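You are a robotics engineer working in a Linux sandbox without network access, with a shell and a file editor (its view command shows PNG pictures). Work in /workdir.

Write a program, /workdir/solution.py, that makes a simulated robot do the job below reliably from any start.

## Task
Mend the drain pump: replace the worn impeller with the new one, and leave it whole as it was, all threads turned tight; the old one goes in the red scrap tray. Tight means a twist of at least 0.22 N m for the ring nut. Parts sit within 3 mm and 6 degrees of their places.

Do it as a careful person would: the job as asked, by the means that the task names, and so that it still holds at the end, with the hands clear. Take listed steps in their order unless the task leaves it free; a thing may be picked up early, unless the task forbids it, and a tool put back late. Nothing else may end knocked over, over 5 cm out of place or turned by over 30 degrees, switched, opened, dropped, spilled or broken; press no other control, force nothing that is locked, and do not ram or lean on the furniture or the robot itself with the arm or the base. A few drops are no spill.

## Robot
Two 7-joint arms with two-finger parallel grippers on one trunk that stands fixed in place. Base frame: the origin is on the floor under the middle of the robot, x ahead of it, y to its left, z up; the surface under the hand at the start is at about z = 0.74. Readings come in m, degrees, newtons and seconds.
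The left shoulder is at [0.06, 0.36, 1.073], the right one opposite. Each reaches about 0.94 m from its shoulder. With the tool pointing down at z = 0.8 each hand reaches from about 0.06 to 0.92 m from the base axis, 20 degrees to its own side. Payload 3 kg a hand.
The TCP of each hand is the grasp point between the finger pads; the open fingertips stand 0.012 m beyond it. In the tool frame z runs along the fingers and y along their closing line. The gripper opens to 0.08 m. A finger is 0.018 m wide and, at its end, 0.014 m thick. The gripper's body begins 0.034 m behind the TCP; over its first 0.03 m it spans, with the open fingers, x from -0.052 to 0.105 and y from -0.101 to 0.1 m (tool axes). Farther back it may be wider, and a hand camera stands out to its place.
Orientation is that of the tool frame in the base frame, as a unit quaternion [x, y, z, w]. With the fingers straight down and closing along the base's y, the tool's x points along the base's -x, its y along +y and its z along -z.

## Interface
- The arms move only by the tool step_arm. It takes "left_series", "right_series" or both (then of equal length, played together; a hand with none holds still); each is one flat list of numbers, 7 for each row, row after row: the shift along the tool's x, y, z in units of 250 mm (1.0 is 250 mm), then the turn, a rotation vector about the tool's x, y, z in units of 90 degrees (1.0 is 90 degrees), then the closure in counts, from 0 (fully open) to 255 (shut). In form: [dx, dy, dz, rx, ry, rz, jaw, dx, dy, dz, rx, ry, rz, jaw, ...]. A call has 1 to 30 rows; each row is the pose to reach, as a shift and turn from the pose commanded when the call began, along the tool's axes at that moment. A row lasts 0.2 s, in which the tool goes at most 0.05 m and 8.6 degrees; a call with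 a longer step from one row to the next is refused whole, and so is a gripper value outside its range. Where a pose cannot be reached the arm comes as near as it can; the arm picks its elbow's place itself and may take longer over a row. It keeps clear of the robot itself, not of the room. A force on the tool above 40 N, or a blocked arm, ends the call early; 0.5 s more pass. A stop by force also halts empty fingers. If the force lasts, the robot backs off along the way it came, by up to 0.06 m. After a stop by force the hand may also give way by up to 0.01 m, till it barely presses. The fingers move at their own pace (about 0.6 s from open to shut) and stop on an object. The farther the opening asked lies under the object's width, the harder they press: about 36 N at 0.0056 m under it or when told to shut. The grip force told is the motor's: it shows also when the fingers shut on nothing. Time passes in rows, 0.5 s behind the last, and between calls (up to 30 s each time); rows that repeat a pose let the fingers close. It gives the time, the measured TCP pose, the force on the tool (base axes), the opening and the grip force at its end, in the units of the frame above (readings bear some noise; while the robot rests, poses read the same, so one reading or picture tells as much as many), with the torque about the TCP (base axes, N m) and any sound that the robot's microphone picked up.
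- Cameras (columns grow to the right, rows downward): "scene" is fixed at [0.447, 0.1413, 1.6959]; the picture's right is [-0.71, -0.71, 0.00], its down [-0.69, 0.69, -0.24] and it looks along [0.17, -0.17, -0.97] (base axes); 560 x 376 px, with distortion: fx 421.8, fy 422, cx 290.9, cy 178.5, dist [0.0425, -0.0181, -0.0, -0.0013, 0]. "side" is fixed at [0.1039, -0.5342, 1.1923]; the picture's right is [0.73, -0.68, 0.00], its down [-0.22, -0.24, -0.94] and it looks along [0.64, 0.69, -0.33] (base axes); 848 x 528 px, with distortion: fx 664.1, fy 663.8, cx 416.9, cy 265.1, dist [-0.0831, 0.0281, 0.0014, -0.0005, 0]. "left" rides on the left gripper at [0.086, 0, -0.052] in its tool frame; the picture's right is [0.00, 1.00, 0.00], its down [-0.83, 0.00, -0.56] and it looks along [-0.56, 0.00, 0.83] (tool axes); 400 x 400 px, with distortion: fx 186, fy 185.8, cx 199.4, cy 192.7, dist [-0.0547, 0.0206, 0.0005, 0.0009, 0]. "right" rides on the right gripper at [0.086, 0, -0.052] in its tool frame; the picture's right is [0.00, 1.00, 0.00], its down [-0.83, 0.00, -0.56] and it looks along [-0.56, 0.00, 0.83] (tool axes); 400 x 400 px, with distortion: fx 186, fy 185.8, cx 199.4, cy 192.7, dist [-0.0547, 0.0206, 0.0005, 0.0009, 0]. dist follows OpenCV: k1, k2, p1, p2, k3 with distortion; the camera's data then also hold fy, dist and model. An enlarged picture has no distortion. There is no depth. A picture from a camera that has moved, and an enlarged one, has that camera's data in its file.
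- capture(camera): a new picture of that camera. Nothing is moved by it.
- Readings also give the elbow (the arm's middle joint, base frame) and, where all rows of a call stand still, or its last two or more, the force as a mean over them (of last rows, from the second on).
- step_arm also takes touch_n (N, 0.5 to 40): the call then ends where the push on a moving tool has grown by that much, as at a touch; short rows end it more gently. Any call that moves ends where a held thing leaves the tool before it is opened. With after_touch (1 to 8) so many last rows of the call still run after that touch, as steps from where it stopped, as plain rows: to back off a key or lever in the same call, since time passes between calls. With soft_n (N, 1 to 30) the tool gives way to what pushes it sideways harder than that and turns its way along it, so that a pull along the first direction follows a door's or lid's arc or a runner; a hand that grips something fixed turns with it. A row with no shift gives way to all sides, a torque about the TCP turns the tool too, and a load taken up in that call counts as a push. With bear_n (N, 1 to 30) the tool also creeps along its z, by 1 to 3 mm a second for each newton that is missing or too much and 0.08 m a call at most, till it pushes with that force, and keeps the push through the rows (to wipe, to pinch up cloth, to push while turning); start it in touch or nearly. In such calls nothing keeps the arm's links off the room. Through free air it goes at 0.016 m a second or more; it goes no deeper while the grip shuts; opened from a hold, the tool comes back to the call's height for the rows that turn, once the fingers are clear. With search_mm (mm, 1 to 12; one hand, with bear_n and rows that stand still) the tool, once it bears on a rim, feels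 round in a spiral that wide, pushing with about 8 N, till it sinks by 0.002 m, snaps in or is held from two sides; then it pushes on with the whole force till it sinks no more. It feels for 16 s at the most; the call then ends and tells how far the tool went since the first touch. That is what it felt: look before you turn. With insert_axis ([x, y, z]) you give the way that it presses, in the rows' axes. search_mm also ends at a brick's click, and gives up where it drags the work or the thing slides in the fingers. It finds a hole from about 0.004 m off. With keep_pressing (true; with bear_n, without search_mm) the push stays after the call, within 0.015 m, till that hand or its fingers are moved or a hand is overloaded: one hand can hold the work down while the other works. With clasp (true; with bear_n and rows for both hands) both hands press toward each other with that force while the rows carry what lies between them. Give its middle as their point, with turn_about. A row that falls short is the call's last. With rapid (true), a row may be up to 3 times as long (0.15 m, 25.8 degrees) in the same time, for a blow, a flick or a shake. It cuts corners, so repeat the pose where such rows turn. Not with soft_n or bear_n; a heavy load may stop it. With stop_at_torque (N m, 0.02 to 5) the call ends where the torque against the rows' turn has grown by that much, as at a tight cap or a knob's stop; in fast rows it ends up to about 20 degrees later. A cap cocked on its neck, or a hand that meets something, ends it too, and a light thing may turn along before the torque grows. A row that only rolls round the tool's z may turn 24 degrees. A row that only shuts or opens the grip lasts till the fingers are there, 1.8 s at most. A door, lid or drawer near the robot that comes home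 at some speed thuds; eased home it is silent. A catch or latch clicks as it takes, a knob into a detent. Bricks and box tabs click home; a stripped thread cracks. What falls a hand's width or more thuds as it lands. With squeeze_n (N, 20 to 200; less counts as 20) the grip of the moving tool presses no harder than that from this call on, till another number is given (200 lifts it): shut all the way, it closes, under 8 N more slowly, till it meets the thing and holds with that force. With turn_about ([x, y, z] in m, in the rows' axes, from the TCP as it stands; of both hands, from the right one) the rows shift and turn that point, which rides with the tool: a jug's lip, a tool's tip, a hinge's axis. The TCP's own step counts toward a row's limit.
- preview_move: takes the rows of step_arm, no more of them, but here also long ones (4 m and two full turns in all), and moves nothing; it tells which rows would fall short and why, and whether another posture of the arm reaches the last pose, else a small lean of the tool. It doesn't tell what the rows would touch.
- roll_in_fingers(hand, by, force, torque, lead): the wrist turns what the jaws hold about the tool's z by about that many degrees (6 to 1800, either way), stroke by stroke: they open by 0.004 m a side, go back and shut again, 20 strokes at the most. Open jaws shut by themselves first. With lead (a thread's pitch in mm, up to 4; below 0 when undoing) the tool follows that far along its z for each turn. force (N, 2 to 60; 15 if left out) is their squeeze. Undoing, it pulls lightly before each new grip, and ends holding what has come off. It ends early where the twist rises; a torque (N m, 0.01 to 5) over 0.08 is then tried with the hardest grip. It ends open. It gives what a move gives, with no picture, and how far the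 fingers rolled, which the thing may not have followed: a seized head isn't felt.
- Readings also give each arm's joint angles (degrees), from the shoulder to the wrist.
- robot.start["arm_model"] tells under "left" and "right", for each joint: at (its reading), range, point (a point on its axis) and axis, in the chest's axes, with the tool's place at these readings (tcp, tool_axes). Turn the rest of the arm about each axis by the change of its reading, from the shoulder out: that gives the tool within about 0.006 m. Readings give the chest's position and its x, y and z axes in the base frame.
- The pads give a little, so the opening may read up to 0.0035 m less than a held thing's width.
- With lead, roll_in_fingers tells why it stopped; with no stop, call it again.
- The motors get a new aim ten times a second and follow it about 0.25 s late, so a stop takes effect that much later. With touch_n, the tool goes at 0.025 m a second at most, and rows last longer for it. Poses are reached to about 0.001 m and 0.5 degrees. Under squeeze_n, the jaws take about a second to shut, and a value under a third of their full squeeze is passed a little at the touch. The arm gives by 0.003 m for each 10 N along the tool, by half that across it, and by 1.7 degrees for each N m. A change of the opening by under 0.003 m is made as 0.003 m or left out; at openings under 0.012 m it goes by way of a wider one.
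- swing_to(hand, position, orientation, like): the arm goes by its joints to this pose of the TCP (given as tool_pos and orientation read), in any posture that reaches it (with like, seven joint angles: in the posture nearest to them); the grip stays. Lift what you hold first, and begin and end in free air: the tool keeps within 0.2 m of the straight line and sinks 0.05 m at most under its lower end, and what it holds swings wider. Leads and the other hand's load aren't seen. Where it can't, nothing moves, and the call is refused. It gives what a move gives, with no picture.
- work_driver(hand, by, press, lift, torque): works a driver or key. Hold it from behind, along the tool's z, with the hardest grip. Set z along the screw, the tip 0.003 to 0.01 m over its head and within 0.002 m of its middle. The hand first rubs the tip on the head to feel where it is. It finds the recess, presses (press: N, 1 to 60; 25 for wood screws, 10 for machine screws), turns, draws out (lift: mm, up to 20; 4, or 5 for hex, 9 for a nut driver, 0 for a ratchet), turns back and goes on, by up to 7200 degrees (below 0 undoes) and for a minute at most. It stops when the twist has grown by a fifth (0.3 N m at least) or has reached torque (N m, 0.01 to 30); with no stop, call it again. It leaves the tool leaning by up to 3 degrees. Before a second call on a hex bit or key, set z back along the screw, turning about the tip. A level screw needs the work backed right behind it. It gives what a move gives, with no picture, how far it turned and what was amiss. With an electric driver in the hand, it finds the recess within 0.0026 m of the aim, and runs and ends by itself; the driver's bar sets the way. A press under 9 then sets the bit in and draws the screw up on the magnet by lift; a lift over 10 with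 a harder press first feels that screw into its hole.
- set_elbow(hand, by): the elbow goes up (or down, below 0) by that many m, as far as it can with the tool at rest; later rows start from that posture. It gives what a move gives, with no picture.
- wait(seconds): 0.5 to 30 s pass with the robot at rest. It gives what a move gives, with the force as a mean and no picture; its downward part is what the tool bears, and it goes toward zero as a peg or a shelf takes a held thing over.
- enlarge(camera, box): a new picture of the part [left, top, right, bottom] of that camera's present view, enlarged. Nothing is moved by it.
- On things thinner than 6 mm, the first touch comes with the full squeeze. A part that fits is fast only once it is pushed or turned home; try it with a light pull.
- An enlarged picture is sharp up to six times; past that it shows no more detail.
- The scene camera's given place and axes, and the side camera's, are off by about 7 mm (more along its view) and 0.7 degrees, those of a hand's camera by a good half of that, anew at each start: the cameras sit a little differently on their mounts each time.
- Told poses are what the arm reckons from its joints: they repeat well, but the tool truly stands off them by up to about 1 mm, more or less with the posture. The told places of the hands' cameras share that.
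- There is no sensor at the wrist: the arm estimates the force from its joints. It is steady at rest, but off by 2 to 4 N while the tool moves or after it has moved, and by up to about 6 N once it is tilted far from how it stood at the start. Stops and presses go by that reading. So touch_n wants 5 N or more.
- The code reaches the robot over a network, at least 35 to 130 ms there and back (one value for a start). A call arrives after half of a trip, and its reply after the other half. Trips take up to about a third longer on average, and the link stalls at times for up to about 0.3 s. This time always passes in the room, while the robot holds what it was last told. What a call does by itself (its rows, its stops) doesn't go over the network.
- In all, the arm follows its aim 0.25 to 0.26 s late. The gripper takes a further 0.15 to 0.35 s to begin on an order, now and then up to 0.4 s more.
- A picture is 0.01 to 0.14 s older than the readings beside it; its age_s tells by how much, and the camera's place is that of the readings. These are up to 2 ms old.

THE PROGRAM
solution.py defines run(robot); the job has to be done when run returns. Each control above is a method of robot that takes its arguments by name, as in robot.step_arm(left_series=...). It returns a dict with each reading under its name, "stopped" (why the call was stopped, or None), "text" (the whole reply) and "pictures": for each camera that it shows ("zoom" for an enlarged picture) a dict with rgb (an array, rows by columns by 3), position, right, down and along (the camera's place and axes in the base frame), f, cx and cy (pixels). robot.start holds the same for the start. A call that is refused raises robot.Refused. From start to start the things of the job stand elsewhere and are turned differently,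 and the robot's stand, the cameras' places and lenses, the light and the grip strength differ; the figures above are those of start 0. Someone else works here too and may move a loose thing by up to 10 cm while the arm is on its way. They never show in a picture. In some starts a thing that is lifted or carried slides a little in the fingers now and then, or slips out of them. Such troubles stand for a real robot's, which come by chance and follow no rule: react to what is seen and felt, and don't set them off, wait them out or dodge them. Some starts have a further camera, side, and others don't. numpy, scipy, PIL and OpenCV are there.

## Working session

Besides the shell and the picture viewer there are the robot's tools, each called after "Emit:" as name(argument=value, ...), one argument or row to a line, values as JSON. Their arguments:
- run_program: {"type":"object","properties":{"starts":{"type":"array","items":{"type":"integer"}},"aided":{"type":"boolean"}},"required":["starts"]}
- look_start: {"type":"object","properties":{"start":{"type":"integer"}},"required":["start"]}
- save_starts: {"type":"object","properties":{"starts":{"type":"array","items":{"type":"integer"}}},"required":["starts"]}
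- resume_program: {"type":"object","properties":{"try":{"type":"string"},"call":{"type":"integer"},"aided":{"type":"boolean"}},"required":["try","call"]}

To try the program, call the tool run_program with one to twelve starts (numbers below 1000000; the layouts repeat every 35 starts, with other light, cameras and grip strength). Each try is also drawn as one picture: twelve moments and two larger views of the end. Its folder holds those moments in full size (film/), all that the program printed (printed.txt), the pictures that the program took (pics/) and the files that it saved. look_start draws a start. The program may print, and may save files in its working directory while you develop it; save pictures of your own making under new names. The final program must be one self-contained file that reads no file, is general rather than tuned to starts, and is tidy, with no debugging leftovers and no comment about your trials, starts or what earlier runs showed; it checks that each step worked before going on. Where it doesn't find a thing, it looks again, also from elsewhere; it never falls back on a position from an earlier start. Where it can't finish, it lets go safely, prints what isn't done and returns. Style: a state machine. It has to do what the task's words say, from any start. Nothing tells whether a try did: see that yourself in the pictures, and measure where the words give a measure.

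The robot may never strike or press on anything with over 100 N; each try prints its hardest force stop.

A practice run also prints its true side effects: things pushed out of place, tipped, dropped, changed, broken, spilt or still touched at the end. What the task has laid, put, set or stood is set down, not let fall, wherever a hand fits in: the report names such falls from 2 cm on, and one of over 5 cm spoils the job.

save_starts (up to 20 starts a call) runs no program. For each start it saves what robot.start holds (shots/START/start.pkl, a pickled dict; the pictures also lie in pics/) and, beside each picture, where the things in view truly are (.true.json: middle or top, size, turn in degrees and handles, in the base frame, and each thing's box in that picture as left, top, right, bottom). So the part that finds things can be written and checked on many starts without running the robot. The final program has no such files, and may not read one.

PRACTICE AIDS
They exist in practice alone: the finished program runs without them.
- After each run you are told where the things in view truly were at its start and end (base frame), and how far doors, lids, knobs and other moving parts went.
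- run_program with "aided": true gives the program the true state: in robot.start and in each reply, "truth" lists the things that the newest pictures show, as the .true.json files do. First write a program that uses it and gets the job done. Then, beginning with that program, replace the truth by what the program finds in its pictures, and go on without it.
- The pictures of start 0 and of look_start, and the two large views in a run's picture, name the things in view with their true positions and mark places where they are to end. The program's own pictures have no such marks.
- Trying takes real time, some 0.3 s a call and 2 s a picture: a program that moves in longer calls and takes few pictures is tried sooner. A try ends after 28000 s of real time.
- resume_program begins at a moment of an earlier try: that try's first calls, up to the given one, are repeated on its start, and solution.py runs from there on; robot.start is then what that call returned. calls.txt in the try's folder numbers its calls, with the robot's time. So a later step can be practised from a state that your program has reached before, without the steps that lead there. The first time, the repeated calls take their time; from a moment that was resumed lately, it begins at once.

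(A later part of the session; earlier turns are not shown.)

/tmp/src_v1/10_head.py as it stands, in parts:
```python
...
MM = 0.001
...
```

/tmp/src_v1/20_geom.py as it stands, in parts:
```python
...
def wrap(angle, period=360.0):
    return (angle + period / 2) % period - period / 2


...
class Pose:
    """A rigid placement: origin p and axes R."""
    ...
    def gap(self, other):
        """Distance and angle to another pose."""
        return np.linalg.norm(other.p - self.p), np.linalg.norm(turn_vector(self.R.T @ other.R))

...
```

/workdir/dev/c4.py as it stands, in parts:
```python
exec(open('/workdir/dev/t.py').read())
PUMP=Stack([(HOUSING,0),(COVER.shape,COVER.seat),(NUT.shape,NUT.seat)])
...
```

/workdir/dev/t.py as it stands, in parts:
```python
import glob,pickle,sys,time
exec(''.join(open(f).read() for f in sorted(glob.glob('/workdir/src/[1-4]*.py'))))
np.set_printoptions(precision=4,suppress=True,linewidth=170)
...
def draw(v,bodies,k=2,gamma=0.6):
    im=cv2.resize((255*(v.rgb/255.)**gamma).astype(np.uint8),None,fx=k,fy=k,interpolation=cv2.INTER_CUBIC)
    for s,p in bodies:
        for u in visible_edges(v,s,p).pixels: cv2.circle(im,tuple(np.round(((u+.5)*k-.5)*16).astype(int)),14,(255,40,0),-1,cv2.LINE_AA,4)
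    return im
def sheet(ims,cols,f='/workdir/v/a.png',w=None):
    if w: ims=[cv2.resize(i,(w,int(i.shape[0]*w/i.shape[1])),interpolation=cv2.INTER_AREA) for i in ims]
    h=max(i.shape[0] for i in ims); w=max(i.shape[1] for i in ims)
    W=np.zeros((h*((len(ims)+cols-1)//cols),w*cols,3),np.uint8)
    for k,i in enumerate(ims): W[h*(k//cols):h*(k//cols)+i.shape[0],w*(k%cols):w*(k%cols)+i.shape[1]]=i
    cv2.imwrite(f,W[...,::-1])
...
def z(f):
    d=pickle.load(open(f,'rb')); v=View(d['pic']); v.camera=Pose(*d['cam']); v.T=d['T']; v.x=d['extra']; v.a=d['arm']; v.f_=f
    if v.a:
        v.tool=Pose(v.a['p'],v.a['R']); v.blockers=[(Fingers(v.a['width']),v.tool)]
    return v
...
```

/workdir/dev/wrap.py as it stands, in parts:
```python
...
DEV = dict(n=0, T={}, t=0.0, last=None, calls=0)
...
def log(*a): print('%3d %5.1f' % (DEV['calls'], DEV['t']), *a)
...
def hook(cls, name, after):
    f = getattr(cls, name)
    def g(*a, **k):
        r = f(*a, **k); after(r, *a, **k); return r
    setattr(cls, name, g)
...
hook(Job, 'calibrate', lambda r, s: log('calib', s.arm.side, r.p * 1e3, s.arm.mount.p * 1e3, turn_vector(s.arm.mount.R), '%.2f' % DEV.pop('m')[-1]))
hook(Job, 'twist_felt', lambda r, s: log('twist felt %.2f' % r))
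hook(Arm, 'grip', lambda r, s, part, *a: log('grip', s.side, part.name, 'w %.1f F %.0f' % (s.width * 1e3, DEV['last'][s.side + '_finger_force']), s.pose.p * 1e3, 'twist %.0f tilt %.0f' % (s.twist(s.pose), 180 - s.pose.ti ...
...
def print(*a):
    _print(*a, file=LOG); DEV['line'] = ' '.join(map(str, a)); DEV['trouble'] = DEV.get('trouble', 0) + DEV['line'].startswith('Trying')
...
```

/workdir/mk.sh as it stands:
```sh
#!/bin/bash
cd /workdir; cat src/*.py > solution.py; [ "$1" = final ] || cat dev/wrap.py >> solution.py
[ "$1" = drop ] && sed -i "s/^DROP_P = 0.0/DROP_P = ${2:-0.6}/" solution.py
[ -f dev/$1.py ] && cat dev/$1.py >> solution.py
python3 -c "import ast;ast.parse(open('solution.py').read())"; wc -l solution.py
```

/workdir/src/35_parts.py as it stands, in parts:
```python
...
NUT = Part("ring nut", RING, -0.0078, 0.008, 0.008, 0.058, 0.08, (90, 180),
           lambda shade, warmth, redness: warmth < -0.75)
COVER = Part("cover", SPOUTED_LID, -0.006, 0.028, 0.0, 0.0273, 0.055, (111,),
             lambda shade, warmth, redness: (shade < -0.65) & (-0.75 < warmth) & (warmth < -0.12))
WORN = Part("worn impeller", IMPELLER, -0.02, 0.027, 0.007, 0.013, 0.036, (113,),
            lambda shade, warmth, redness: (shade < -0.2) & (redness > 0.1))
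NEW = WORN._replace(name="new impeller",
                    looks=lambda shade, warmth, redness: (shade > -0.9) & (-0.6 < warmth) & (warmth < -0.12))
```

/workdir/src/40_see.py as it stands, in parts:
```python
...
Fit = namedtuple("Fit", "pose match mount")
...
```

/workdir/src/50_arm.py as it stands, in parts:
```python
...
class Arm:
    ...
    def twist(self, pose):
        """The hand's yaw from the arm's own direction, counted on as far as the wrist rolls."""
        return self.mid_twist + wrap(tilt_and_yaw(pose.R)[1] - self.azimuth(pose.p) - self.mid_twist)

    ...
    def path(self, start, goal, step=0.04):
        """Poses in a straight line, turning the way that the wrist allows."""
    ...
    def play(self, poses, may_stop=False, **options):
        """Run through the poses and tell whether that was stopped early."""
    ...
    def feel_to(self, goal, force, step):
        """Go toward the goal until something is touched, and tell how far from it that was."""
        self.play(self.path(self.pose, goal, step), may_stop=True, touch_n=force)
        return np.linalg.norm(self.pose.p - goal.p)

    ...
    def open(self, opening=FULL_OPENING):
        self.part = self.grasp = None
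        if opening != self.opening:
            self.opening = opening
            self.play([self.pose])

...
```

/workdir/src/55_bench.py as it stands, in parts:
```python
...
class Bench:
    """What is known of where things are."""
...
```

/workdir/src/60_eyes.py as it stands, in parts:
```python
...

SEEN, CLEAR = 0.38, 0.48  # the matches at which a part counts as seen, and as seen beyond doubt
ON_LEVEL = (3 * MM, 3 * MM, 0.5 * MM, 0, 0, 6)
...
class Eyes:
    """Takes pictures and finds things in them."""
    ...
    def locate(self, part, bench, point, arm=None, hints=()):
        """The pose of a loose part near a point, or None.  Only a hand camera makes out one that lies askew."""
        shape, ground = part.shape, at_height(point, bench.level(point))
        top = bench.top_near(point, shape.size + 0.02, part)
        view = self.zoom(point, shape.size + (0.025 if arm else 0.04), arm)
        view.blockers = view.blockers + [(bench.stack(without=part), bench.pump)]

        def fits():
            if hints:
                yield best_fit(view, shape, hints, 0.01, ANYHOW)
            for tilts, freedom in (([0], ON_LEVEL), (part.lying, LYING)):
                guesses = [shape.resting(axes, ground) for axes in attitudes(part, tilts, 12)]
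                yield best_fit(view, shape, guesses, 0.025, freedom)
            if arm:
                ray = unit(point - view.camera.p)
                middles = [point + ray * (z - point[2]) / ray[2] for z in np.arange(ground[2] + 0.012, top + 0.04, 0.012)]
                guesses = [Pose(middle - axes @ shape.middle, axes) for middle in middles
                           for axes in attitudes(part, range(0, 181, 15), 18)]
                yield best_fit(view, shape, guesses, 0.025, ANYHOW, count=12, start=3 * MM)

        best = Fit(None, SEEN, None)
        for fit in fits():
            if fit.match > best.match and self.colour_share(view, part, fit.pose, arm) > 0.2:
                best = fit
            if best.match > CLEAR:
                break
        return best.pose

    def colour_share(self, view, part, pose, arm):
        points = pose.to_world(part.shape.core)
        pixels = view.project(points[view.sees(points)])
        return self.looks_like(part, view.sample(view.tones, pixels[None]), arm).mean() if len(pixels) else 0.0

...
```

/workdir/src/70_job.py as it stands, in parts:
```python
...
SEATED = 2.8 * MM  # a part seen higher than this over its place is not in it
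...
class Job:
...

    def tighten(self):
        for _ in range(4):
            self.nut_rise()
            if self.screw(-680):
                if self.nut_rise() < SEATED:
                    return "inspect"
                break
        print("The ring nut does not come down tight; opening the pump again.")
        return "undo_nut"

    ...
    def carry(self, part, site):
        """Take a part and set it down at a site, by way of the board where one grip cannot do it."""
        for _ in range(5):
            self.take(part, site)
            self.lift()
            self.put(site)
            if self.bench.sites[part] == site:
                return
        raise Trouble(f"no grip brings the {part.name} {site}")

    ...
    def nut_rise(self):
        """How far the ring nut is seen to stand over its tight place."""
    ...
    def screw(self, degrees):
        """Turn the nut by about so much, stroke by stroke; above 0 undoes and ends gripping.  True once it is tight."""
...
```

```bash
cd /workdir; grep -hE "lifted|home at|twist felt|Trying|Clearing|find|loose|seeds" runs/015_start{27,1}/log.txt | cut -c1-190; ./mk.sh drop 0.7
```

```text
 23  33.6 seeds 1 [[769.0, -19.0], [287.0, -147.0], [287.0, -69.0], [329.0, 93.0], [319.0, 21.0]] true {'centre': [0.772, -0.02, 0.77], 'tilt': 0}
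 24  33.6 find 2 new impeller at [769.4 -19.4 767.3] err [ 1.  -2.2  1.4] yaw 68/158 tilt 0.0/0 m 0.53
 76 158.7 lifted False m 0.53 0.22
 87 172.8 loose 6 ring nut at [632.4 -71.7 762.7] err [ 0.  -0.8  0.3] yaw 0/172 tilt 0.0/0 m 0.57
108 198.1 loose 9 cover at [616.7 148.7 774.9] err [ 0.3 -1.2 -0.2] yaw -144/-119 tilt 0.8/0 m 0.48 0.22 0.52
132 241.8 loose 12 worn impeller at [728.2 264.7 775.4] err [ 0.2 -1.1  1.3] yaw -15/-105 tilt 0.0/0 m 0.61
135 246.4 loose 13 new impeller at [773.  -22.2 771.4] err [-0.4 -1.4  1.4] yaw 68/158 tilt 0.0/0 m 0.58
151 280.8 home at -0.6
159 289.0 loose 17 cover at [617.3 148.8 773.8] err [ 0.4 -1.3 -0.1] yaw -144/-119 tilt 0.8/0 m 0.46 0.21 0.49
175 318.5 home at -0.6
183 327.4 loose 21 ring nut at [632.  -71.8 762.3] err [-0.2 -0.8  0.5] yaw 0/172 tilt 0.0/0 m 0.57
199 352.8 home at -0.6
228 408.2 twist felt -0.06
237 425.0 twist felt 0.01
262 483.4 twist felt -0.22
271 499.1 twist felt 0.55
277 507.4 seeds 28 [[727.0, 266.0], [287.0, -142.0], [287.0, -234.0], [322.0, -74.0], [324.0, 88.0]] true {'centre': [0.728, 0.266, 0.774], 'tilt': 0}
278 507.4 find 29 worn impeller at [726.9 265.6 767.3] err [1.1 1.9 1.4] yaw 75/-105 tilt 0.0/0 m 0.46 0.44
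 24  34.7 seeds 1 [[826.0, 34.0], [631.0, 256.0], [633.0, 204.0], [388.0, 241.0], [876.0, 294.0]] true {'centre': [0.831, 0.034, 0.77], 'tilt': 0}
 25  34.7 find 2 new impeller at [825.9  33.5 766. ] err [ 0.4 -0.2 -0.1] yaw 10/9 tilt 0.0/0 m 0.58
 78 162.1 lifted False m 0.57 0.26
 89 176.2 loose 6 ring nut at [663.7 -99.  761.8] err [ 0.3 -0.1 -0.1] yaw -0/-173 tilt 0.0/0 m 0.67
110 201.8 loose 9 cover at [ 753.2 -118.8  774.3] err [ 0.  -0.8 -0.7] yaw 0/-107 tilt 0.0/0 m 0.58
Trying to put the worn impeller in the tray: the worn impeller met something on its way down.
158 284.4 loose 13 worn impeller at [663.3 220.3 770.6] err [ 0.7 -0.5 -0.3] yaw 31/-60 tilt 0.0/0 m 0.52
166 297.5 loose 14 worn impeller at [663.7 220.5 769.7] err [ 0.7 -0.9 -0.3] yaw 30/-60 tilt 0.0/0 m 0.57
186 323.0 loose 16 worn impeller at [777.5 214.  773.4] err [ 1.2  0.  -0.3] yaw 46/-44 tilt 0.0/0 m 0.57
189 334.7 loose 17 new impeller at [831.4  33.8 769.9] err [-0.3 -0.1 -0.2] yaw 9/9 tilt 0.0/0 m 0.54
205 364.1 home at -0.7
214 379.7 loose 21 cover at [ 753.  -118.8  773.3] err [ 0.8 -0.4 -0.4] yaw 0/-107 tilt 0.0/0 m 0.55
230 408.6 home at 0.0
238 416.8 loose 25 ring nut at [664.3 -99.1 761.9] err [ 0.9 -0.3 -0.6] yaw -0/-173 tilt 0.0/0 m 0.55
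254 442.3 home at -0.3
309 567.4 twist felt 0.60
315 575.2 seeds 32 [[773.0, 211.0], [398.0, 241.0], [368.0, 334.0], [811.0, 271.0], [1088.0, -209.0]] true {'centre': [0.777, 0.214, 0.774], 'tilt': 0}
316 575.2 find 33 worn impeller at [773.4 211.  766. ] err [-0.7 -0.8 -0.1] yaw 46/-44 tilt 0.0/0 m 0.55
1495 solution.py
```

```bash
cd /workdir && grep -B9 -A6 "Trying" runs/015_start1/log.txt | cut -c1-200; sed -n '/== fit_nut/,$p' runs/015_start27/log.txt | cut -c1-150
```

```text
110 201.8 == lift_cover -> scrap_worn
127 234.4 calib left [755.7   0.1 820.7] [0.8 1.2 3.5] [ 0.   0.1 -0.2] 0.53
131 242.9 pump 10 [755.5  -0.7 820. ] worn impeller rise 0.7 err [-0.2 -0.3  0.6] yaw -0/-90 tilt 0.6/0 m 0.55 0.49 0.49 0.49
134 257.0 feel left 0.4 F [1.8, 0.3, -0.3]
137 260.1 grip left worn impeller w 12.2 F 42 [756.2  -0.6 837.1] twist -17 tilt 0
141 264.2 tray [ 2.4 -1. ] 0
144 266.6 held 11 worn impeller change [-0.6  0.2 -0.1] [-0.4 -0.1 -0.3] err [ 0.5  0.2 -0.8] yaw 30/-60 tilt 0.8/1 m 0.58 0.58 0.56 0.58
147 271.4    stop {'touch_n': 6} stopped in row 8 (left hand): the force on the tool changed by as much as was asked; the commanded pose now li []
147 271.4 feel left 34.6 F [-0.6, 0.7, 0.9]
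Trying to put the worn impeller in the tray: the worn impeller met something on its way down.
151 274.9 held 12 worn impeller change [ 0.3 -0.3  0.4] [ 0.1 -0.   0.3] err [0.5 0.  0.2] yaw 30/-60 tilt 0.4/0 m 0.52 0.56 0.56 0.53
154 281.3    stop {'touch_n': 6} stopped in row 14 (left hand): the force on the tool changed by as much as was asked; the commanded pose now l []
154 281.3 feel left 2.3 F [-0.7, 0.2, 2.2]
158 284.4 loose 13 worn impeller at [663.3 220.3 770.6] err [ 0.7 -0.5 -0.3] yaw 31/-60 tilt 0.0/0 m 0.52
166 297.5 loose 14 worn impeller at [663.7 220.5 769.7] err [ 0.7 -0.9 -0.3] yaw 30/-60 tilt 0.0/0 m 0.57
169 303.3 feel left 0.6 F [1.6, -0.5, 0.6]
203 356.2 == fit_nut -> tighten
206 359.0 pump 25 [704.9  49.  821.3] ring nut rise 6.2 err [ 0.8 -0.9  0.2] yaw 10/-178 tilt 0.4/0 m 0.61 0.60 0.60 0.60
209 365.7 feel left 1.0 F [-1.1, -1.0, 0.7]
223 402.1    stop {'stop_at_torque': 0.3} stopped in row 11 (left hand): the torque grew by the amount asked; the commanded pose is now the measured o
228 408.2 twist felt -0.06
232 419.0    stop {'stop_at_torque': 0.3} stopped in row 13 (left hand): the torque grew by the amount asked; the commanded pose is now the measured o
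237 425.0 twist felt 0.01
240 427.5 pump 26 [705.6  48.2 821.3] ring nut rise 2.4 err [ 0.5 -1.5  0.4] yaw -0/0 tilt 0.5/0 m 0.61 0.59 0.59 0.59
243 434.4 feel left 1.1 F [-0.8, -0.1, 1.0]
257 477.5    stop {'stop_at_torque': 0.3} stopped in row 21 (left hand): the torque grew by the amount asked; the commanded pose is now the measured o
262 483.4 twist felt -0.22
266 493.2    stop {'stop_at_torque': 0.3} stopped in row 6 (left hand): the torque grew by the amount asked; the commanded pose is now the measured on
271 499.1 twist felt 0.55
274 502.0 pump 27 [705.5  47.6 821.3] ring nut rise -1.6 err [ 0.4 -2.2  0.5] yaw -0/171 tilt 0.5/0 m 0.63 0.57 0.56 0.57
274 502.0 == tighten -> inspect
277 507.4 tray [-0.1 -0.9] 0
277 507.4 seeds 28 [[727.0, 266.0], [287.0, -142.0], [287.0, -234.0], [322.0, -74.0], [324.0, 88.0]] true {'centre': [0.728, 0.266, 0.774], 'tilt': 0}
278 507.4 find 29 worn impeller at [726.9 265.6 767.3] err [1.1 1.9 1.4] yaw 75/-105 tilt 0.0/0 m 0.46 0.44
278 507.4 == inspect -> done
The pump has its new impeller and is closed tight; the worn one is in the tray.
```

```bash
cd /workdir && cat > dev/ed.py <<'E'
def sub(f,a,b):
    f='/workdir/'+f; s=open(f).read(); assert s.count(a)==1,(f,a,s.count(a)); open(f,'w').write(s.replace(a,b))
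E
python3 - <<'E'
exec(open('/workdir/dev/ed.py').read())
sub('src/50_arm.py','''        """Go toward the goal until something is touched, and tell how far from it that was."""
        self.play(self.path(self.pose, goal, step), may_stop=True, touch_n=force)
        return np.linalg.norm(self.pose.p - goal.p)''','''        """Go toward the goal and tell how much is left.  A touch well short of it counts once it is felt again."""
        left = np.inf
        while self.play(self.path(self.pose, goal, step), may_stop=True, touch_n=force):
            left, before = self.pose.gap(goal)[0], left
            if left < 3 * MM or before - left < 2.5 * MM:
                break
        return self.pose.gap(goal)[0]''')
sub('src/60_eyes.py','''        best = Fit(None, SEEN, None)
        for fit in fits():
            if fit.match > best.match and self.colour_share(view, part, fit.pose, arm) > 0.2:
                best = fit
            if best.match > CLEAR:
                break
        return best.pose''','''        pose, to_beat = None, SEEN
        for fit in fits():
            if fit.match > to_beat and self.colour_share(view, part, fit.pose, arm) > 0.2:
                pose, to_beat = fit.pose, fit.match + 0.04
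                if fit.match > CLEAR:
                    break
        return pose''')
sub('src/60_eyes.py','SEEN, CLEAR = 0.38, 0.48','SEEN, CLEAR = 0.38, 0.46')
sub('src/70_job.py','''        for _ in range(4):
            self.nut_rise()
            if self.screw(-680):
                if self.nut_rise() < SEATED:
                    return "inspect"
                break
''','''        for _ in range(5):
            self.nut_rise()
            if self.screw(-680) and self.screw(-1):
                if self.nut_rise() < SEATED:
                    return "inspect"
                break
''')
sub('src/70_job.py','''    def tighten(self):
''','''    def tighten(self):
        """The nut is tight when it resists in two grips running, and is seen to have come down."""
''')
sub('dev/wrap.py','''hook(Job, 'twist_felt', lambda r, s: log('twist felt %.2f' % r))''','''hook(Job, 'twist_felt', lambda r, s: log('twist felt %.2f' % r, 'at twist %.0f' % s.arm.twist(s.arm.pose), DEV['T'].get('ring nut', {}).get('yaw')))''')
E
./mk.sh drop 0.7
```

```text
1500 solution.py
```

Emit:
run_program(
  starts=[2,4,5,7],
  aided=true,
)

```text
start 2: the program ran to its end; ended at 682 s after 398 calls; force stops 0; side effects: none; picture: runs/016_start2/film.png
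truly, at the start (base frame, m): new impeller middle [0.731, -0.314, 0.77], turned -34.0 degrees; pump cover middle [0.755, -0.1, 0.834], turned -90.0 degrees; ring nut middle [0.755, -0.1, 0.819], turned -90.0 degrees; worn impeller middle [0.755, -0.1, 0.816], turned -90.0 degrees; pump scrap top [0.775, 0.115, 0.758], turned -90.0 degrees; red scrap tray middle [0.775, 0.115, 0.769], turned -90.0 degrees; drain pump body middle [0.755, -0.093, 0.787], turned -90.0 degrees; drain pump board middle [0.755, -0.1, 0.751], turned -90.0 degrees
truly, at the end (base frame, m): new impeller middle [0.755, -0.101, 0.816], turned -1.0 degrees; pump cover middle [0.754, -0.1, 0.834], turned -171.0 degrees; ring nut middle [0.671, -0.186, 0.762], turned 169.0 degrees; worn impeller middle [0.761, 0.148, 0.77], turned 166.0 degrees; pump scrap top [0.775, 0.115, 0.758], turned -90.0 degrees; drain pump body middle [0.755, -0.093, 0.787], turned -90.0 degrees; drain pump board middle [0.755, -0.1, 0.751], turned -90.0 degrees
truly, parts that move: first clear tape length turns from 0 (shut) to 140 (open) degrees: -0 at the start, -0 to -0 on the way, -0 at the end; orange gun brake knob turns from 0 (shut) to 180 (open) degrees: 0 at the start, 0 to 0 on the way, 0 at the end; orange gun tape guide turns from 0 (shut) to 38 (open) degrees: -0.2 at the start, -0.2 to -0.2 on the way, -0.2 at the end; orange gun hub turns from 0 (shut) to 360 (open) degrees: -0 at the start, -0 to -0 on the way, -0 at the end; orange gun roller turns from 0 (shut) to 360 (open) degrees: -0 at the start, -0 to -0 on the way, -0 at the end; second clear tape length turns from 0 (shut) to 140 (open) degrees: 0 at the start, 0 to 0 on the way, 0 at the end
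11 troubles; Not done: put the ring nut back; turn the ring nut tight; ch

start 4: the program ran to its end; ended at 371 s after 159 calls; force stops 0; side effects: none; picture: runs/016_start4/film.png
truly, at the start (base frame, m): new impeller middle [0.736, -0.274, 0.77], turned 16.0 degrees; pump cover middle [0.755, -0.1, 0.834], turned -90.0 degrees; ring nut middle [0.755, -0.1, 0.819], turned -90.0 degrees; worn impeller middle [0.755, -0.1, 0.816], turned -90.0 degrees; pump scrap top [0.775, 0.115, 0.758], turned -90.0 degrees; red scrap tray middle [0.775, 0.115, 0.769], turned -90.0 degrees; drain pump body middle [0.755, -0.093, 0.787], turned -90.0 degrees; drain pump board middle [0.755, -0.1, 0.751], turned -90.0 degrees
truly, at the end (base frame, m): new impeller middle [0.736, -0.274, 0.77], turned 16.0 degrees; pump cover middle [0.754, -0.1, 0.834], turned -90.0 degrees; ring nut middle [0.754, -0.1, 0.827], turned -168.0 degrees; worn impeller middle [0.754, -0.1, 0.816], turned -90.0 degrees; pump scrap top [0.775, 0.115, 0.758], turned -90.0 degrees
truly, parts that move: first clear tape length turns from 0 (shut) to 140 (open) degrees: -0 at the start, -0 to -0 on the way, -0 at the end; second clear tape length turns from 0 (shut) to 140 (open) degrees: 0 at the start, 0 to 0 on the way, 0 at the end
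7 troubles; Not done: take off the cover; put the worn impeller in the t

start 5: the program ran to its end; ended at 307 s after 168 calls; force stops 0; side effects: none; picture: runs/016_start5/film.png
truly, at the start (base frame, m): new impeller middle [0.75, -0.195, 0.77], turned -125.0 degrees; pump cover middle [0.705, -0.05, 0.834], turned -90.0 degrees; ring nut middle [0.705, -0.05, 0.819], turned -90.0 degrees; worn impeller middle [0.705, -0.05, 0.816], turned -90.0 degrees; pump scrap top [0.725, 0.165, 0.758], turned -90.0 degrees; red scrap tray middle [0.725, 0.165, 0.769], turned -90.0 degrees; drain pump body middle [0.705, -0.043, 0.787], turned -90.0 degrees; drain pump board middle [0.705, -0.05, 0.751], turned -90.0 degrees; orange tape gun middle [0.941, -0.426, 0.782], turned 0.0 degrees; orange gun brake knob middle [0.903, -0.516, 0.823], turned to 0.0 degrees (shut 0.0, open 180.0)
truly, at the end (base frame, m): new impeller middle [0.75, -0.195, 0.77], turned -125.0 degrees; pump cover middle [0.618, 0.112, 0.774], turned -91.0 degrees; ring nut middle [0.633, -0.167, 0.762], turned -175.0 degrees; worn impeller middle [0.704, -0.05, 0.816], turned -90.0 degrees; pump scrap top [0.725, 0.165, 0.758], turned -90.0 degrees
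truly, parts that move: orange gun brake knob turns from 0 (shut) to 180 (open) degrees: 0 at the start, 0 to 0 on the way, 0 at the end; orange gun tape guide turns from 0 (shut) to 38 (open) degrees: -0.2 at the start, -0.2 to -0.2 on the way, -0.2 at the end; orange gun hub turns from 0 (shut) to 360 (open) degrees: -0 at the start, -0 to -0 on the way, -0 at the end; first clear tape length turns from 0 (shut) to 140 (open) degrees: -0 at the start, -0 to -0 on the way, -0 at the end; second clear tape length turns from 0 (shut) to 140 (open) degrees: 0 at the start, 0 to 0 on the way, 0 at the end
8 troubles; Not done: put the worn impeller in the tray; fit the new imp

start 7: the program ran to its end; ended at 615 s after 355 calls; force stops 0; side effects: none; picture: runs/016_start7/film.png
truly, at the start (base frame, m): new impeller middle [0.823, -0.217, 0.77], turned -129.0 degrees; pump cover middle [0.805, -0.1, 0.834], turned -90.0 degrees; ring nut middle [0.805, -0.1, 0.819], turned -90.0 degrees; worn impeller middle [0.805, -0.1, 0.816], turned -90.0 degrees; pump scrap top [0.825, 0.115, 0.758], turned -90.0 degrees; drain pump body middle [0.805, -0.093, 0.787], turned -90.0 degrees; red scrap tray middle [0.825, 0.115, 0.769], turned -90.0 degrees; drain pump board middle [0.805, -0.1, 0.751], turned -90.0 degrees
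truly, at the end (base frame, m): new impeller middle [0.713, -0.099, 0.77], turned -90.0 degrees; pump cover middle [0.816, -0.099, 0.838], turned -119.0 degrees; ring nut middle [0.713, -0.199, 0.762], turned 166.0 degrees; pump scrap top [0.825, 0.115, 0.758], turned -90.0 degrees
truly, parts that move: first clear tape length turns from 0 (shut) to 140 (open) degrees: -0 at the start, -0 to -0 on the way, -0 at the end; orange gun tape guide turns from 0 (shut) to 38 (open) degrees: -0.2 at the start, -0.2 to -0.2 on the way, -0.2 at the end; orange gun roller turns from 0 (shut) to 360 (open) degrees: -0 at the start, -0 to -0 on the way, -0 at the end; orange gun hub turns from 0 (shut) to 360 (open) degrees: -0 at the start, -0 to -0 on the way, -0 at the end
10 troubles; Not done: fit the new impeller; put the cover back; put the
```

```bash
cd /workdir; cat > dev/l.sh <<'E'
#!/bin/bash
# compact log: drops, troubles, finds
grep -hE "DROP|Trying|Clearing|find|loose|seeds|==|Not done|Error|nut does" $1/log.txt | sed -e "s/'centre': //; s/'tilt'://; s/\.0\([],]\)/\1/g; s/  */ /g" | cut -c1-${2:-170}
E
chmod +x dev/l.sh; dev/l.sh runs/016_start4 | sed -n 4,32p; echo; dev/l.sh runs/016_start5 | sed -n 4,40p
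```

```text
 78 162.5 DROP at [753.6 -99.8 879.9]
Trying to take off the ring nut: the ring nut has left the fingers.
 83 171.5 seeds 5 [[793, -76], [766, -143], [753, -413], [1093, 239], [856, -411]] true {[0.754, -0.1, 0.827], 0}
 84 171.5 find 6 ring nut at [793.1 -75.8 766.2] err [ 19.7 13.8 -65.3] yaw 0/-168 tilt 0.0/0 m 0.48
 84 171.5 == undo_nut -> lift_cover
Trying to take off the cover: the hand met something on its way to the cover.
 97 192.9 seeds 8 [[768, -141], [891, 34], [381, 172], [886, 162], [996, -351]] true {[0.754, -0.1, 0.834], 0}
 98 192.9 find 9 cover at [ 768.1 -140.8 766.2] None m 0.19 0.25
 99 192.9 find 10 cover at [890.6 34.2 766.2] None m 0.12 0.33
100 192.9 find 11 cover at [380.6 171.7 766.2] None m 0.16 0.26
101 192.9 find 12 cover at [885.6 161.7 766.2] None m 0.08 0.27
102 192.9 find 13 cover at [ 995.6 -350.8 766.2] None m 0.19 0.24
106 202.9 loose 14 cover at [ 768.1 -140.8 766.2] err [ -9.7 -36.3 -43. ] yaw 91/-90 tilt 85.5/0 m 0.20 0.29 0.52
Trying to take off the cover: no hand can take the cover where it lies.
110 227.4 seeds 15 [[751, -141], [891, 34], [378, 169], [886, 159], [1021, -366]] true {[0.754, -0.1, 0.834], 0}
111 227.4 find 16 cover at [ 750.6 -140.8 766.2] None m 0.19 0.28
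112 227.4 find 17 cover at [890.6 34.2 766.2] None m 0.12 0.35
113 227.4 find 18 cover at [378.1 169.2 766.2] None m 0.16 0.24
114 227.4 find 19 cover at [885.6 159.2 766.2] None m 0.08 0.27
115 227.4 find 20 cover at [1020.6 -365.8 766.2] None m 0.19 0.22
118 236.4 loose 21 cover at [ 750.6 -140.8 766.2] err [-11.9 -36.6 -43.1] yaw 90/-90 tilt 85.5/0 m 0.20 0.27 0.52
Trying to take off the cover: no hand can take the cover where it lies.
122 265.4 seeds 22 [[763, -141], [891, 34], [378, 174], [886, 162], [1003, -353]] true {[0.754, -0.1, 0.834], 0}
123 265.4 find 23 cover at [ 763.1 -140.8 766.2] None m 0.19 0.29
124 265.4 find 24 cover at [890.6 34.2 766.2] None m 0.12 0.34
125 265.4 find 25 cover at [378.1 174.2 766.2] None m 0.17 0.23
126 265.4 find 26 cover at [885.6 161.7 766.2] None m 0.08 0.28
127 265.4 find 27 cover at [1003.1 -353.3 766.2] None m 0.19 0.22
130 276.2 loose 28 cover at [ 763.1 -140.8 766.2] err [-12.6 -35.2 -41.6] yaw 90/-90 tilt 82.6/0 m 0.20 0.28 0.54

 84 174.0 DROP at [ 633.2 -167.3 787.3]
Trying to take off the ring nut: the ring nut has left the fingers.
 89 181.8 seeds 6 [[632, -165], [730, -17], [730, -90], [957, -305], [957, 305]] true {[0.633, -0.167, 0.762], 0}
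 90 181.8 find 7 ring nut at [ 632.4 -164.7 766.1] err [-0.9 0. -0.2] yaw -0/-175 tilt 0.0/0 m 0.57
 90 181.8 == undo_nut -> lift_cover
Trying to take off the cover: the cover met something on its way down.
Clearing the hands: the cover has left the fingers.
114 217.0 seeds 10 [[617, 113], [720, -90], [725, -15], [845, 85], [365, 113]] true {[0.618, 0.112, 0.774], 0}
115 217.0 find 11 cover at [617.4 112.8 766.1] err [-0.3 1.5 0.1] yaw 0/-91 tilt 0.0/0 m 0.70
115 217.0 == lift_cover -> scrap_worn
126 242.8 DROP at [703.7 -50.6 866.4]
Trying to put the worn impeller in the tray: the worn impeller has left the fingers.
131 252.0 seeds 13 [[705, -80], [707, -25], [752, 230], [710, 228], [777, 140]] true {[0.704, -0.05, 0.816], 0}
132 252.0 find 14 worn impeller at [704.9 -79.7 766.1] None m 0.23 0.28
133 252.0 find 15 worn impeller at [707.4 -24.7 766.1] None m 0.00 0.18
134 252.0 find 16 worn impeller at [752.4 230.3 766.1] err [ 9.6 280.9 -49.7] yaw 14/-90 tilt 114.6/0 m 0.13 0.47
Trying to put the worn impeller in the tray: no hand can take the worn impeller where it lies.
139 264.2 seeds 17 [[702, -80], [752, 230], [720, 103], [777, 138], [882, -357]] true {[0.704, -0.05, 0.816], 0}
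140 264.2 find 18 worn impeller at [702.4 -79.7 766.1] None m 0.27 0.27
141 264.2 find 19 worn impeller at [752.4 230.3 766.1] err [ 9.1 280.9 -49.7] yaw 14/-90 tilt 114.6/0 m 0.11 0.47
Trying to put the worn impeller in the tray: no hand can take the worn impeller where it lies.
146 275.2 seeds 20 [[705, -82], [710, -25], [752, 230], [725, 103], [777, 143]] true {[0.704, -0.05, 0.816], 0}
147 275.2 find 21 worn impeller at [704.9 -82.2 766.1] None m 0.21 0.28
148 275.2 find 22 worn impeller at [709.9 -24.7 766.1] None m 0.25 0.17
149 275.2 find 23 worn impeller at [752.4 230.3 766.1] err [ 9.6 280.9 -49.7] yaw 14/-90 tilt 114.6/0 m 0.12 0.47
Trying to put the worn impeller in the tray: no hand can take the worn impeller where it lies.
153 286.8 seeds 24 [[702, -80], [752, 230], [777, 138], [695, 105], [882, -357]] true {[0.704, -0.05, 0.816], 0}
154 286.8 find 25 worn impeller at [702.4 -79.7 766.1] None m 0.24 0.29
155 286.8 find 26 worn impeller at [752.4 230.3 766.1] err [ 16.4 280.9 -49.7] yaw 14/-90 tilt 114.7/0 m 0.11 0.47
Trying to put the worn impeller in the tray: no hand can take the worn impeller where it lies.
159 296.2 seeds 27 [[702, -80], [707, -27], [755, 230], [710, 228], [707, 103]] true {[0.704, -0.05, 0.816], 0}
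160 296.2 find 28 worn impeller at [702.4 -79.7 766.1] None m 0.26 0.28
161 296.2 find 29 worn impeller at [707.4 -27.2 766.1] None m 0.17 0.18
162 296.2 find 30 worn impeller at [754.9 230.3 766.1] err [ 20.7 280.8 -49.7] yaw 14/-90 tilt 114.5/0 m 0.12 0.48
Trying to put the worn impeller in the tray: no hand can take the worn impeller where it lies.
Not done: put the worn impeller in the tray; fit the new impeller; put the cover back; put the ring nut back; turn the ring nut tight; check the finished work.
```

```bash
cd /workdir && dev/l.sh runs/016_start2 150 | sed -n 4,60p | grep -v "None m"; echo; dev/l.sh runs/016_start7 150 | sed -n 4,70p | grep -v "None m" | head -36; grep -B6 "met something" runs/016_start5/log.txt | cut -c1-170
```

```text
 78 168.9 DROP at [ 755. -223.3 883. ]
Trying to take off the ring nut: the ring nut has left the fingers.
 83 176.2 seeds 5 [[765, -226], [305, -126], [305, -4], [375, -174], [772, -64]] true {[0.757, -0.226, 0.762], 180}
 84 176.2 find 6 ring nut at [ 764.8 -226.5 765.1] err [-1.6 0.5 -1.3] yaw -0/180 tilt 0.0/180 m 0.53
 84 176.2 == undo_nut -> lift_cover
 96 197.1 DROP at [ 687.6 -163.2 878.9]
Trying to take off the cover: the cover has left the fingers.
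101 204.0 seeds 8 [[672, -241], [305, -4], [305, -129], [770, -66], [772, -139]] true {[0.675, -0.238, 0.774], 110}
102 204.0 find 9 cover at [ 672.3 -241.5 765.1] err [-0.3 0.3 -1.2] yaw -112/140 tilt 106.8/110 m 0.15 0.46
102 204.0 == lift_cover -> scrap_worn
122 244.4 DROP at [769.7 112.1 837.1]
Trying to put the worn impeller in the tray: the worn impeller has left the fingers.
127 253.1 seeds 12 [[762, 136], [305, -4], [305, -131], [762, -79], [962, -514]] true {[0.761, 0.148, 0.77], 113}
128 253.1 find 13 worn impeller at [762.3 136. 765.1] err [ 0.2 -0.1 -0.9] yaw -150/166 tilt 111.5/113 m 0.15 0.48
128 253.1 == scrap_worn -> fit_new
132 261.2 loose 14 new impeller at [ 730.3 -313.6 769.1] err [ 1.8 0.5 -0.5] yaw 55/-34 tilt 0.0/0 m 0.52
154 287.8 loose 18 new impeller at [ 664.9 -143.7 771.3] err [ 0.8 1.3 -0.4] yaw -1/0 tilt 0.0/0 m 0.49
157 290.2 loose 19 new impeller at [ 664.8 -144.7 769.6] err [ 0.5 1.1 -0.5] yaw 89/0 tilt 0.0/0 m 0.51
179 316.8 loose 23 new impeller at [ 664.5 -144.4 770.7] err [ 1.2 1.8 -0.4] yaw -1/-1 tilt 0.0/0 m 0.49
182 319.4 loose 24 new impeller at [ 665.2 -143.2 769.6] err [ 1.2 1.6 -0.4] yaw -1/-1 tilt 0.0/0 m 0.49
202 347.1 == fit_new -> fit_cover
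206 372.0 loose 28 cover at [ 674.7 -237.7 772.8] err [ 0.6 0.7 -1.9] yaw -117/140 tilt 107.7/110 m 0.17 0.57
Trying to put the cover back: the cover stops 3 mm over its seat.
Clearing the hands: the cover does not keep still in the fingers.
246 459.9 seeds 36 [[655, -221], [305, -4], [305, -129], [377, -164], [770, -66]] true {[0.655, -0.222, 0.774], 0}
247 459.9 find 37 cover at [ 654.8 -221.5 765.1] err [-0.6 0.5 -0.9] yaw 0/-172 tilt 0.0/0 m 0.81
251 465.8 loose 38 cover at [ 654.4 -221.5 773.1] err [ 0.9 0.7 -0.8] yaw 0/-172 tilt 0.0/0 m 0.57
Trying to put the cover back: the cover does not keep still in the fingers.
289 506.9 loose 50 cover at [ 665. -104.1 774. ] err [ 1.1 0.8 -0.6] yaw 0/-156 tilt 0.0/0 m 0.64
297 520.0 loose 51 cover at [ 665.1 -104.2 773.4] err [ 1. 0.8 -0.6] yaw 0/-156 tilt 0.0/0 m 0.61
329 556.2 == fit_cover -> fit_nut
333 561.7 loose 61 ring nut at [ 755.4 -225.5 760.7] err [ 1.9 0.7 -1.2] yaw 180/-180 tilt 178.8/180 m 0.41 0.56
350 608.5 loose 63 ring nut at [ 725.2 -244.1 784.2] err [ 0.5 0.2 -0.8] yaw -62/27 tilt 90.3/90 m 0.14 0.64
353 618.2 loose 64 ring nut at [ 726.5 -246.8 783.2] err [ 0.8 0.1 -1.1] yaw 118/27 tilt 89.4/90 m 0.11 0.52
Trying to put the ring nut back: the ring nut stops 51 mm over its seat.
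Clearing the hands: the right arm fell short by 62 mm and 7 degrees.
Clearing the hands: the right arm fell short by 428 mm and 155 degrees.
Trying to put the ring nut back: the right arm fell short by 418 mm and 155 degrees.
Clearing the hands: the right arm fell short by 408 mm and 155 degrees.
Trying to put the ring nut back: the right arm fell short by 403 mm and 155 degrees.
Clearing the hands: the right arm fell short by 207 mm and 84 degrees.
Trying to put the ring nut back: the right arm fell short by 201 mm and 83 degrees.
Clearing the hands: the right arm fell short by 183 mm and 75 degrees.
Trying to put the ring nut back: the right arm fell short by 173 mm and 72 degrees.
Clearing the hands: the right arm fell short by 167 mm and 70 degrees.
Trying to put the ring nut back: the right arm fell short by 166 mm and 70 degrees.
Clearing the hands: the right arm fell short by 165 mm and 70 degrees.
Not done: put the ring nut back; turn the ring nut tight; check the finished work.

 95 203.1 DROP at [ 713.4 -199.7 795.2]
Trying to take off the ring nut: the ring nut has left the fingers.
100 210.5 seeds 6 [[714, -197], [831, -67], [831, -139], [1144, 286], [954, 351]] true {[0.713, -0.199, 0.762], 0}
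101 210.5 find 7 ring nut at [ 713.8 -196.8 766.3] err [ 0.2 -0.7 0. ] yaw -0/166 tilt 0.0/0 m 0.59
101 210.5 == undo_nut -> lift_cover
112 230.2 DROP at [ 805.5 -102.4 870.5]
Trying to take off the cover: the cover has left the fingers.
117 237.5 seeds 9 [[834, -74], [1074, -262], [1039, 311], [1014, -252], [951, 121]] true {[0.805, -0.1, 0.834], 0}
118 237.5 find 10 cover at [833.8 -74.3 766.3] err [ 24.5 6.5 -59.6] yaw -0/-93 tilt 0.0/0 m 0.55
118 237.5 == lift_cover -> scrap_worn
Trying to put the worn impeller in the tray: the grip on the worn impeller reads 27.4 mm.
133 276.6 seeds 12 [[796, -132], [836, -142], [811, 178], [866, 176], [879, 88]] true {[0.806, -0.101, 0.816], 0}
136 276.6 find 15 worn impeller at [811.3 178.2 766.3] err [ 12.1 267.3 -49.4] yaw 34/-90 tilt 112.8/0 m 0.16 0.51
155 310.3 loose 16 worn impeller at [818.1 166.3 766.6] err [ -9.4 245. -43.4] yaw -43/-90 tilt 51.1/0 m 0.44 0.42 0.42 0.42 0.51 0.27 0.35 0.55
Trying to put the worn impeller in the tray: no hand can take the worn impeller where it lies.
160 348.1 seeds 17 [[796, -132], [406, 263], [836, -142], [809, 178], [866, 176]] true {[0.806, -0.101, 0.816], 0}
164 348.1 find 21 worn impeller at [808.8 178.2 766.3] err [ 4.1 267.3 -49.4] yaw 12/-90 tilt 112.8/0 m 0.16 0.55
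164 348.1 == scrap_worn -> fit_new
168 362.8 loose 22 new impeller at [ 823.5 -218.1 770.4] err [ 0.8 -1. 0.5] yaw 51/-129 tilt 0.0/0 m 0.60
179 379.0 DROP at [ 803.5 -100.7 871.8]
Trying to fit the new impeller: the new impeller has left the fingers.
184 386.2 seeds 25 [[824, -249], [681, 168], [684, 108], [796, -129], [811, -34]] true {[0.828, -0.25, 0.77], 0}
185 386.2 find 26 new impeller at [ 823.8 -249.3 766.3] err [ 0. -0.8 0.4] yaw -9/-99 tilt 0.0/0 m 0.59
189 392.4 loose 27 new impeller at [ 828. -250.8 770.4] err [ 0.6 -0.7 0.4] yaw -8/-99 tilt 0.0/0 m 0.54
Trying to fit the new impeller: the right arm fell short by 11 mm and 1 degrees.
214 420.1 loose 32 new impeller at [714.7 -99.6 770.7] err [ 0.6 -0.2 0.4] yaw 1/-89 tilt 0.0/0 m 0.51
222 433.5 loose 33 new impeller at [714.6 -99.2 770.4] err [ 0.6 -0.6 0.5] yaw 1/-89 tilt 0.0/0 m 0.54
Trying to fit the new impeller: the new impeller stops 38 mm over its seat.
253 489.2 loose 38 new impeller at [714.2 -98.9 771.6] err [ 1.4 -0.8 0.5] yaw 90/-90 tilt 0.0/0 m 0.51
261 502.5 loose 39 new impeller at [714.4 -98.8 770.5] err [ 1.2 -0.9 0.5] yaw 0/-90 tilt 0.0/0 m 0.55
Trying to fit the new impeller: the pump is not where it was.
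282 527.2 loose 42 new impeller at [713.9 -99.2 770.5] err [ 1.5 -0.5 0.5] yaw -0/-90 tilt 0.0/0 m 0.55
290 540.7 loose 43 new impeller at [713.5 -99.5 770.5] err [ 1.5 -0.5 0.5] yaw -0/-90 tilt 0.0/0 m 0.56
Trying to fit the new impeller: the pump is not where it was.
312 565.7 loose 46 new impeller at [713.8 -99.6 770.3] err [ 0.4 -0.5 0.5] yaw 2/-88 tilt 0.0/0 m 0.56
320 579.1 loose 47 new impeller at [713.4 -99.5 770.5] err [ 0.6 -0.2 0.6] yaw 2/-88 tilt 0.0/0 m 0.54
 97 193.2 feel left 1.0 F [0.7, 0.3, 1.0]
100 196.1 grip right cover w 27.1 F 43 [704.3 -49.1 842.1] twist 2 tilt 0
104 200.1 held 9 cover change [-0.3 -0.1 -0.4] [ 0.1 -0.2 -0.3] err [-0.9 -0.1  0.6] yaw -15/-105 tilt 0.4/1 m 0.52 0.54 0.54 0.43
107 205.1    stop {'touch_n': 6} stopped in row 11 (right hand): the force on the tool changed by as much as was asked; the commanded pose now  []
108 206.2    stop {'touch_n': 6} stopped in row 3 (right hand): the force on the tool changed by as much as was asked; the commanded pose now l []
108 206.2 feel left 9.3 F [-0.4, -0.8, 0.6]
Trying to take off the cover: the cover met something on its way down.
```

```bash
cd /workdir && cat > dev/u.py <<'E'
import glob,pickle,sys,time
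exec(open('/workdir/dev/t.py').read().replace('[1-4]*.py','*.py'))
PARTS={'rin':(NUT,'ring nut'),'cov':(COVER,'pump cover'),'wor':(WORN,'worn impeller'),'new':(NEW,'new impeller')}
BYNAME={p.name:p for p,_ in PARTS.values()}
def bench_of(v):
    x=v.x; b=Bench(Pose(*x['board']),Pose(*x['pump']),Pose(*x['tray']))
    b.places={BYNAME[k]:Pose(*q) for k,q in x['places'].items()}; b.sites={BYNAME[k]:q for k,q in x['sites'].items()}
    return b
def part_of(f): return PARTS[f[-7:-4]]
E
cat > /tmp/a.py <<'E'
exec(open('/workdir/dev/u.py').read())
ims=[]
for f in ['4/z014','7/z016','5/z016','2/z028','2/z061','2/z063','2/z013','4/z006']:
    f=glob.glob('runs/016_start'+f+'*')[0]; v=z(f); part,name=part_of(f); b=bench_of(v)
    e=Eyes(None); arm='a' if v.a else None; e.wood={arm:v.x['wood']}; e.zoom=lambda *a: v
    t=time.time(); p=e.locate(part,b,v.x['point'],arm); print(f,p and e.colour_share(v,part,p,arm),time.time()-t)
    ims.append(draw(v,[(part.shape,p)] if p else [],1))
sheet([i[:,(i.shape[1]-i.shape[0])//2:][:,:i.shape[0]] for i in ims],4,w=380)
E
python3 /tmp/a.py
```

```text
runs/016_start4/z014_loose_cov.pkl 0.7631578947368421 15.535493612289429
runs/016_start7/z016_loose_wor.pkl 1.0 48.1582465171814
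runs/016_start5/z016_find_wor.pkl 0.5555555555555556 2.616253614425659
runs/016_start2/z028_loose_cov.pkl 0.7777777777777778 1.050884485244751
runs/016_start2/z061_loose_rin.pkl 0.8650793650793651 1.3600234985351562
runs/016_start2/z063_loose_rin.pkl 1.0 1.0455985069274902
runs/016_start2/z013_find_wor.pkl 0.7839506172839507 2.171971321105957
runs/016_start4/z006_find_rin.pkl 1.0 0.2674746513366699
```

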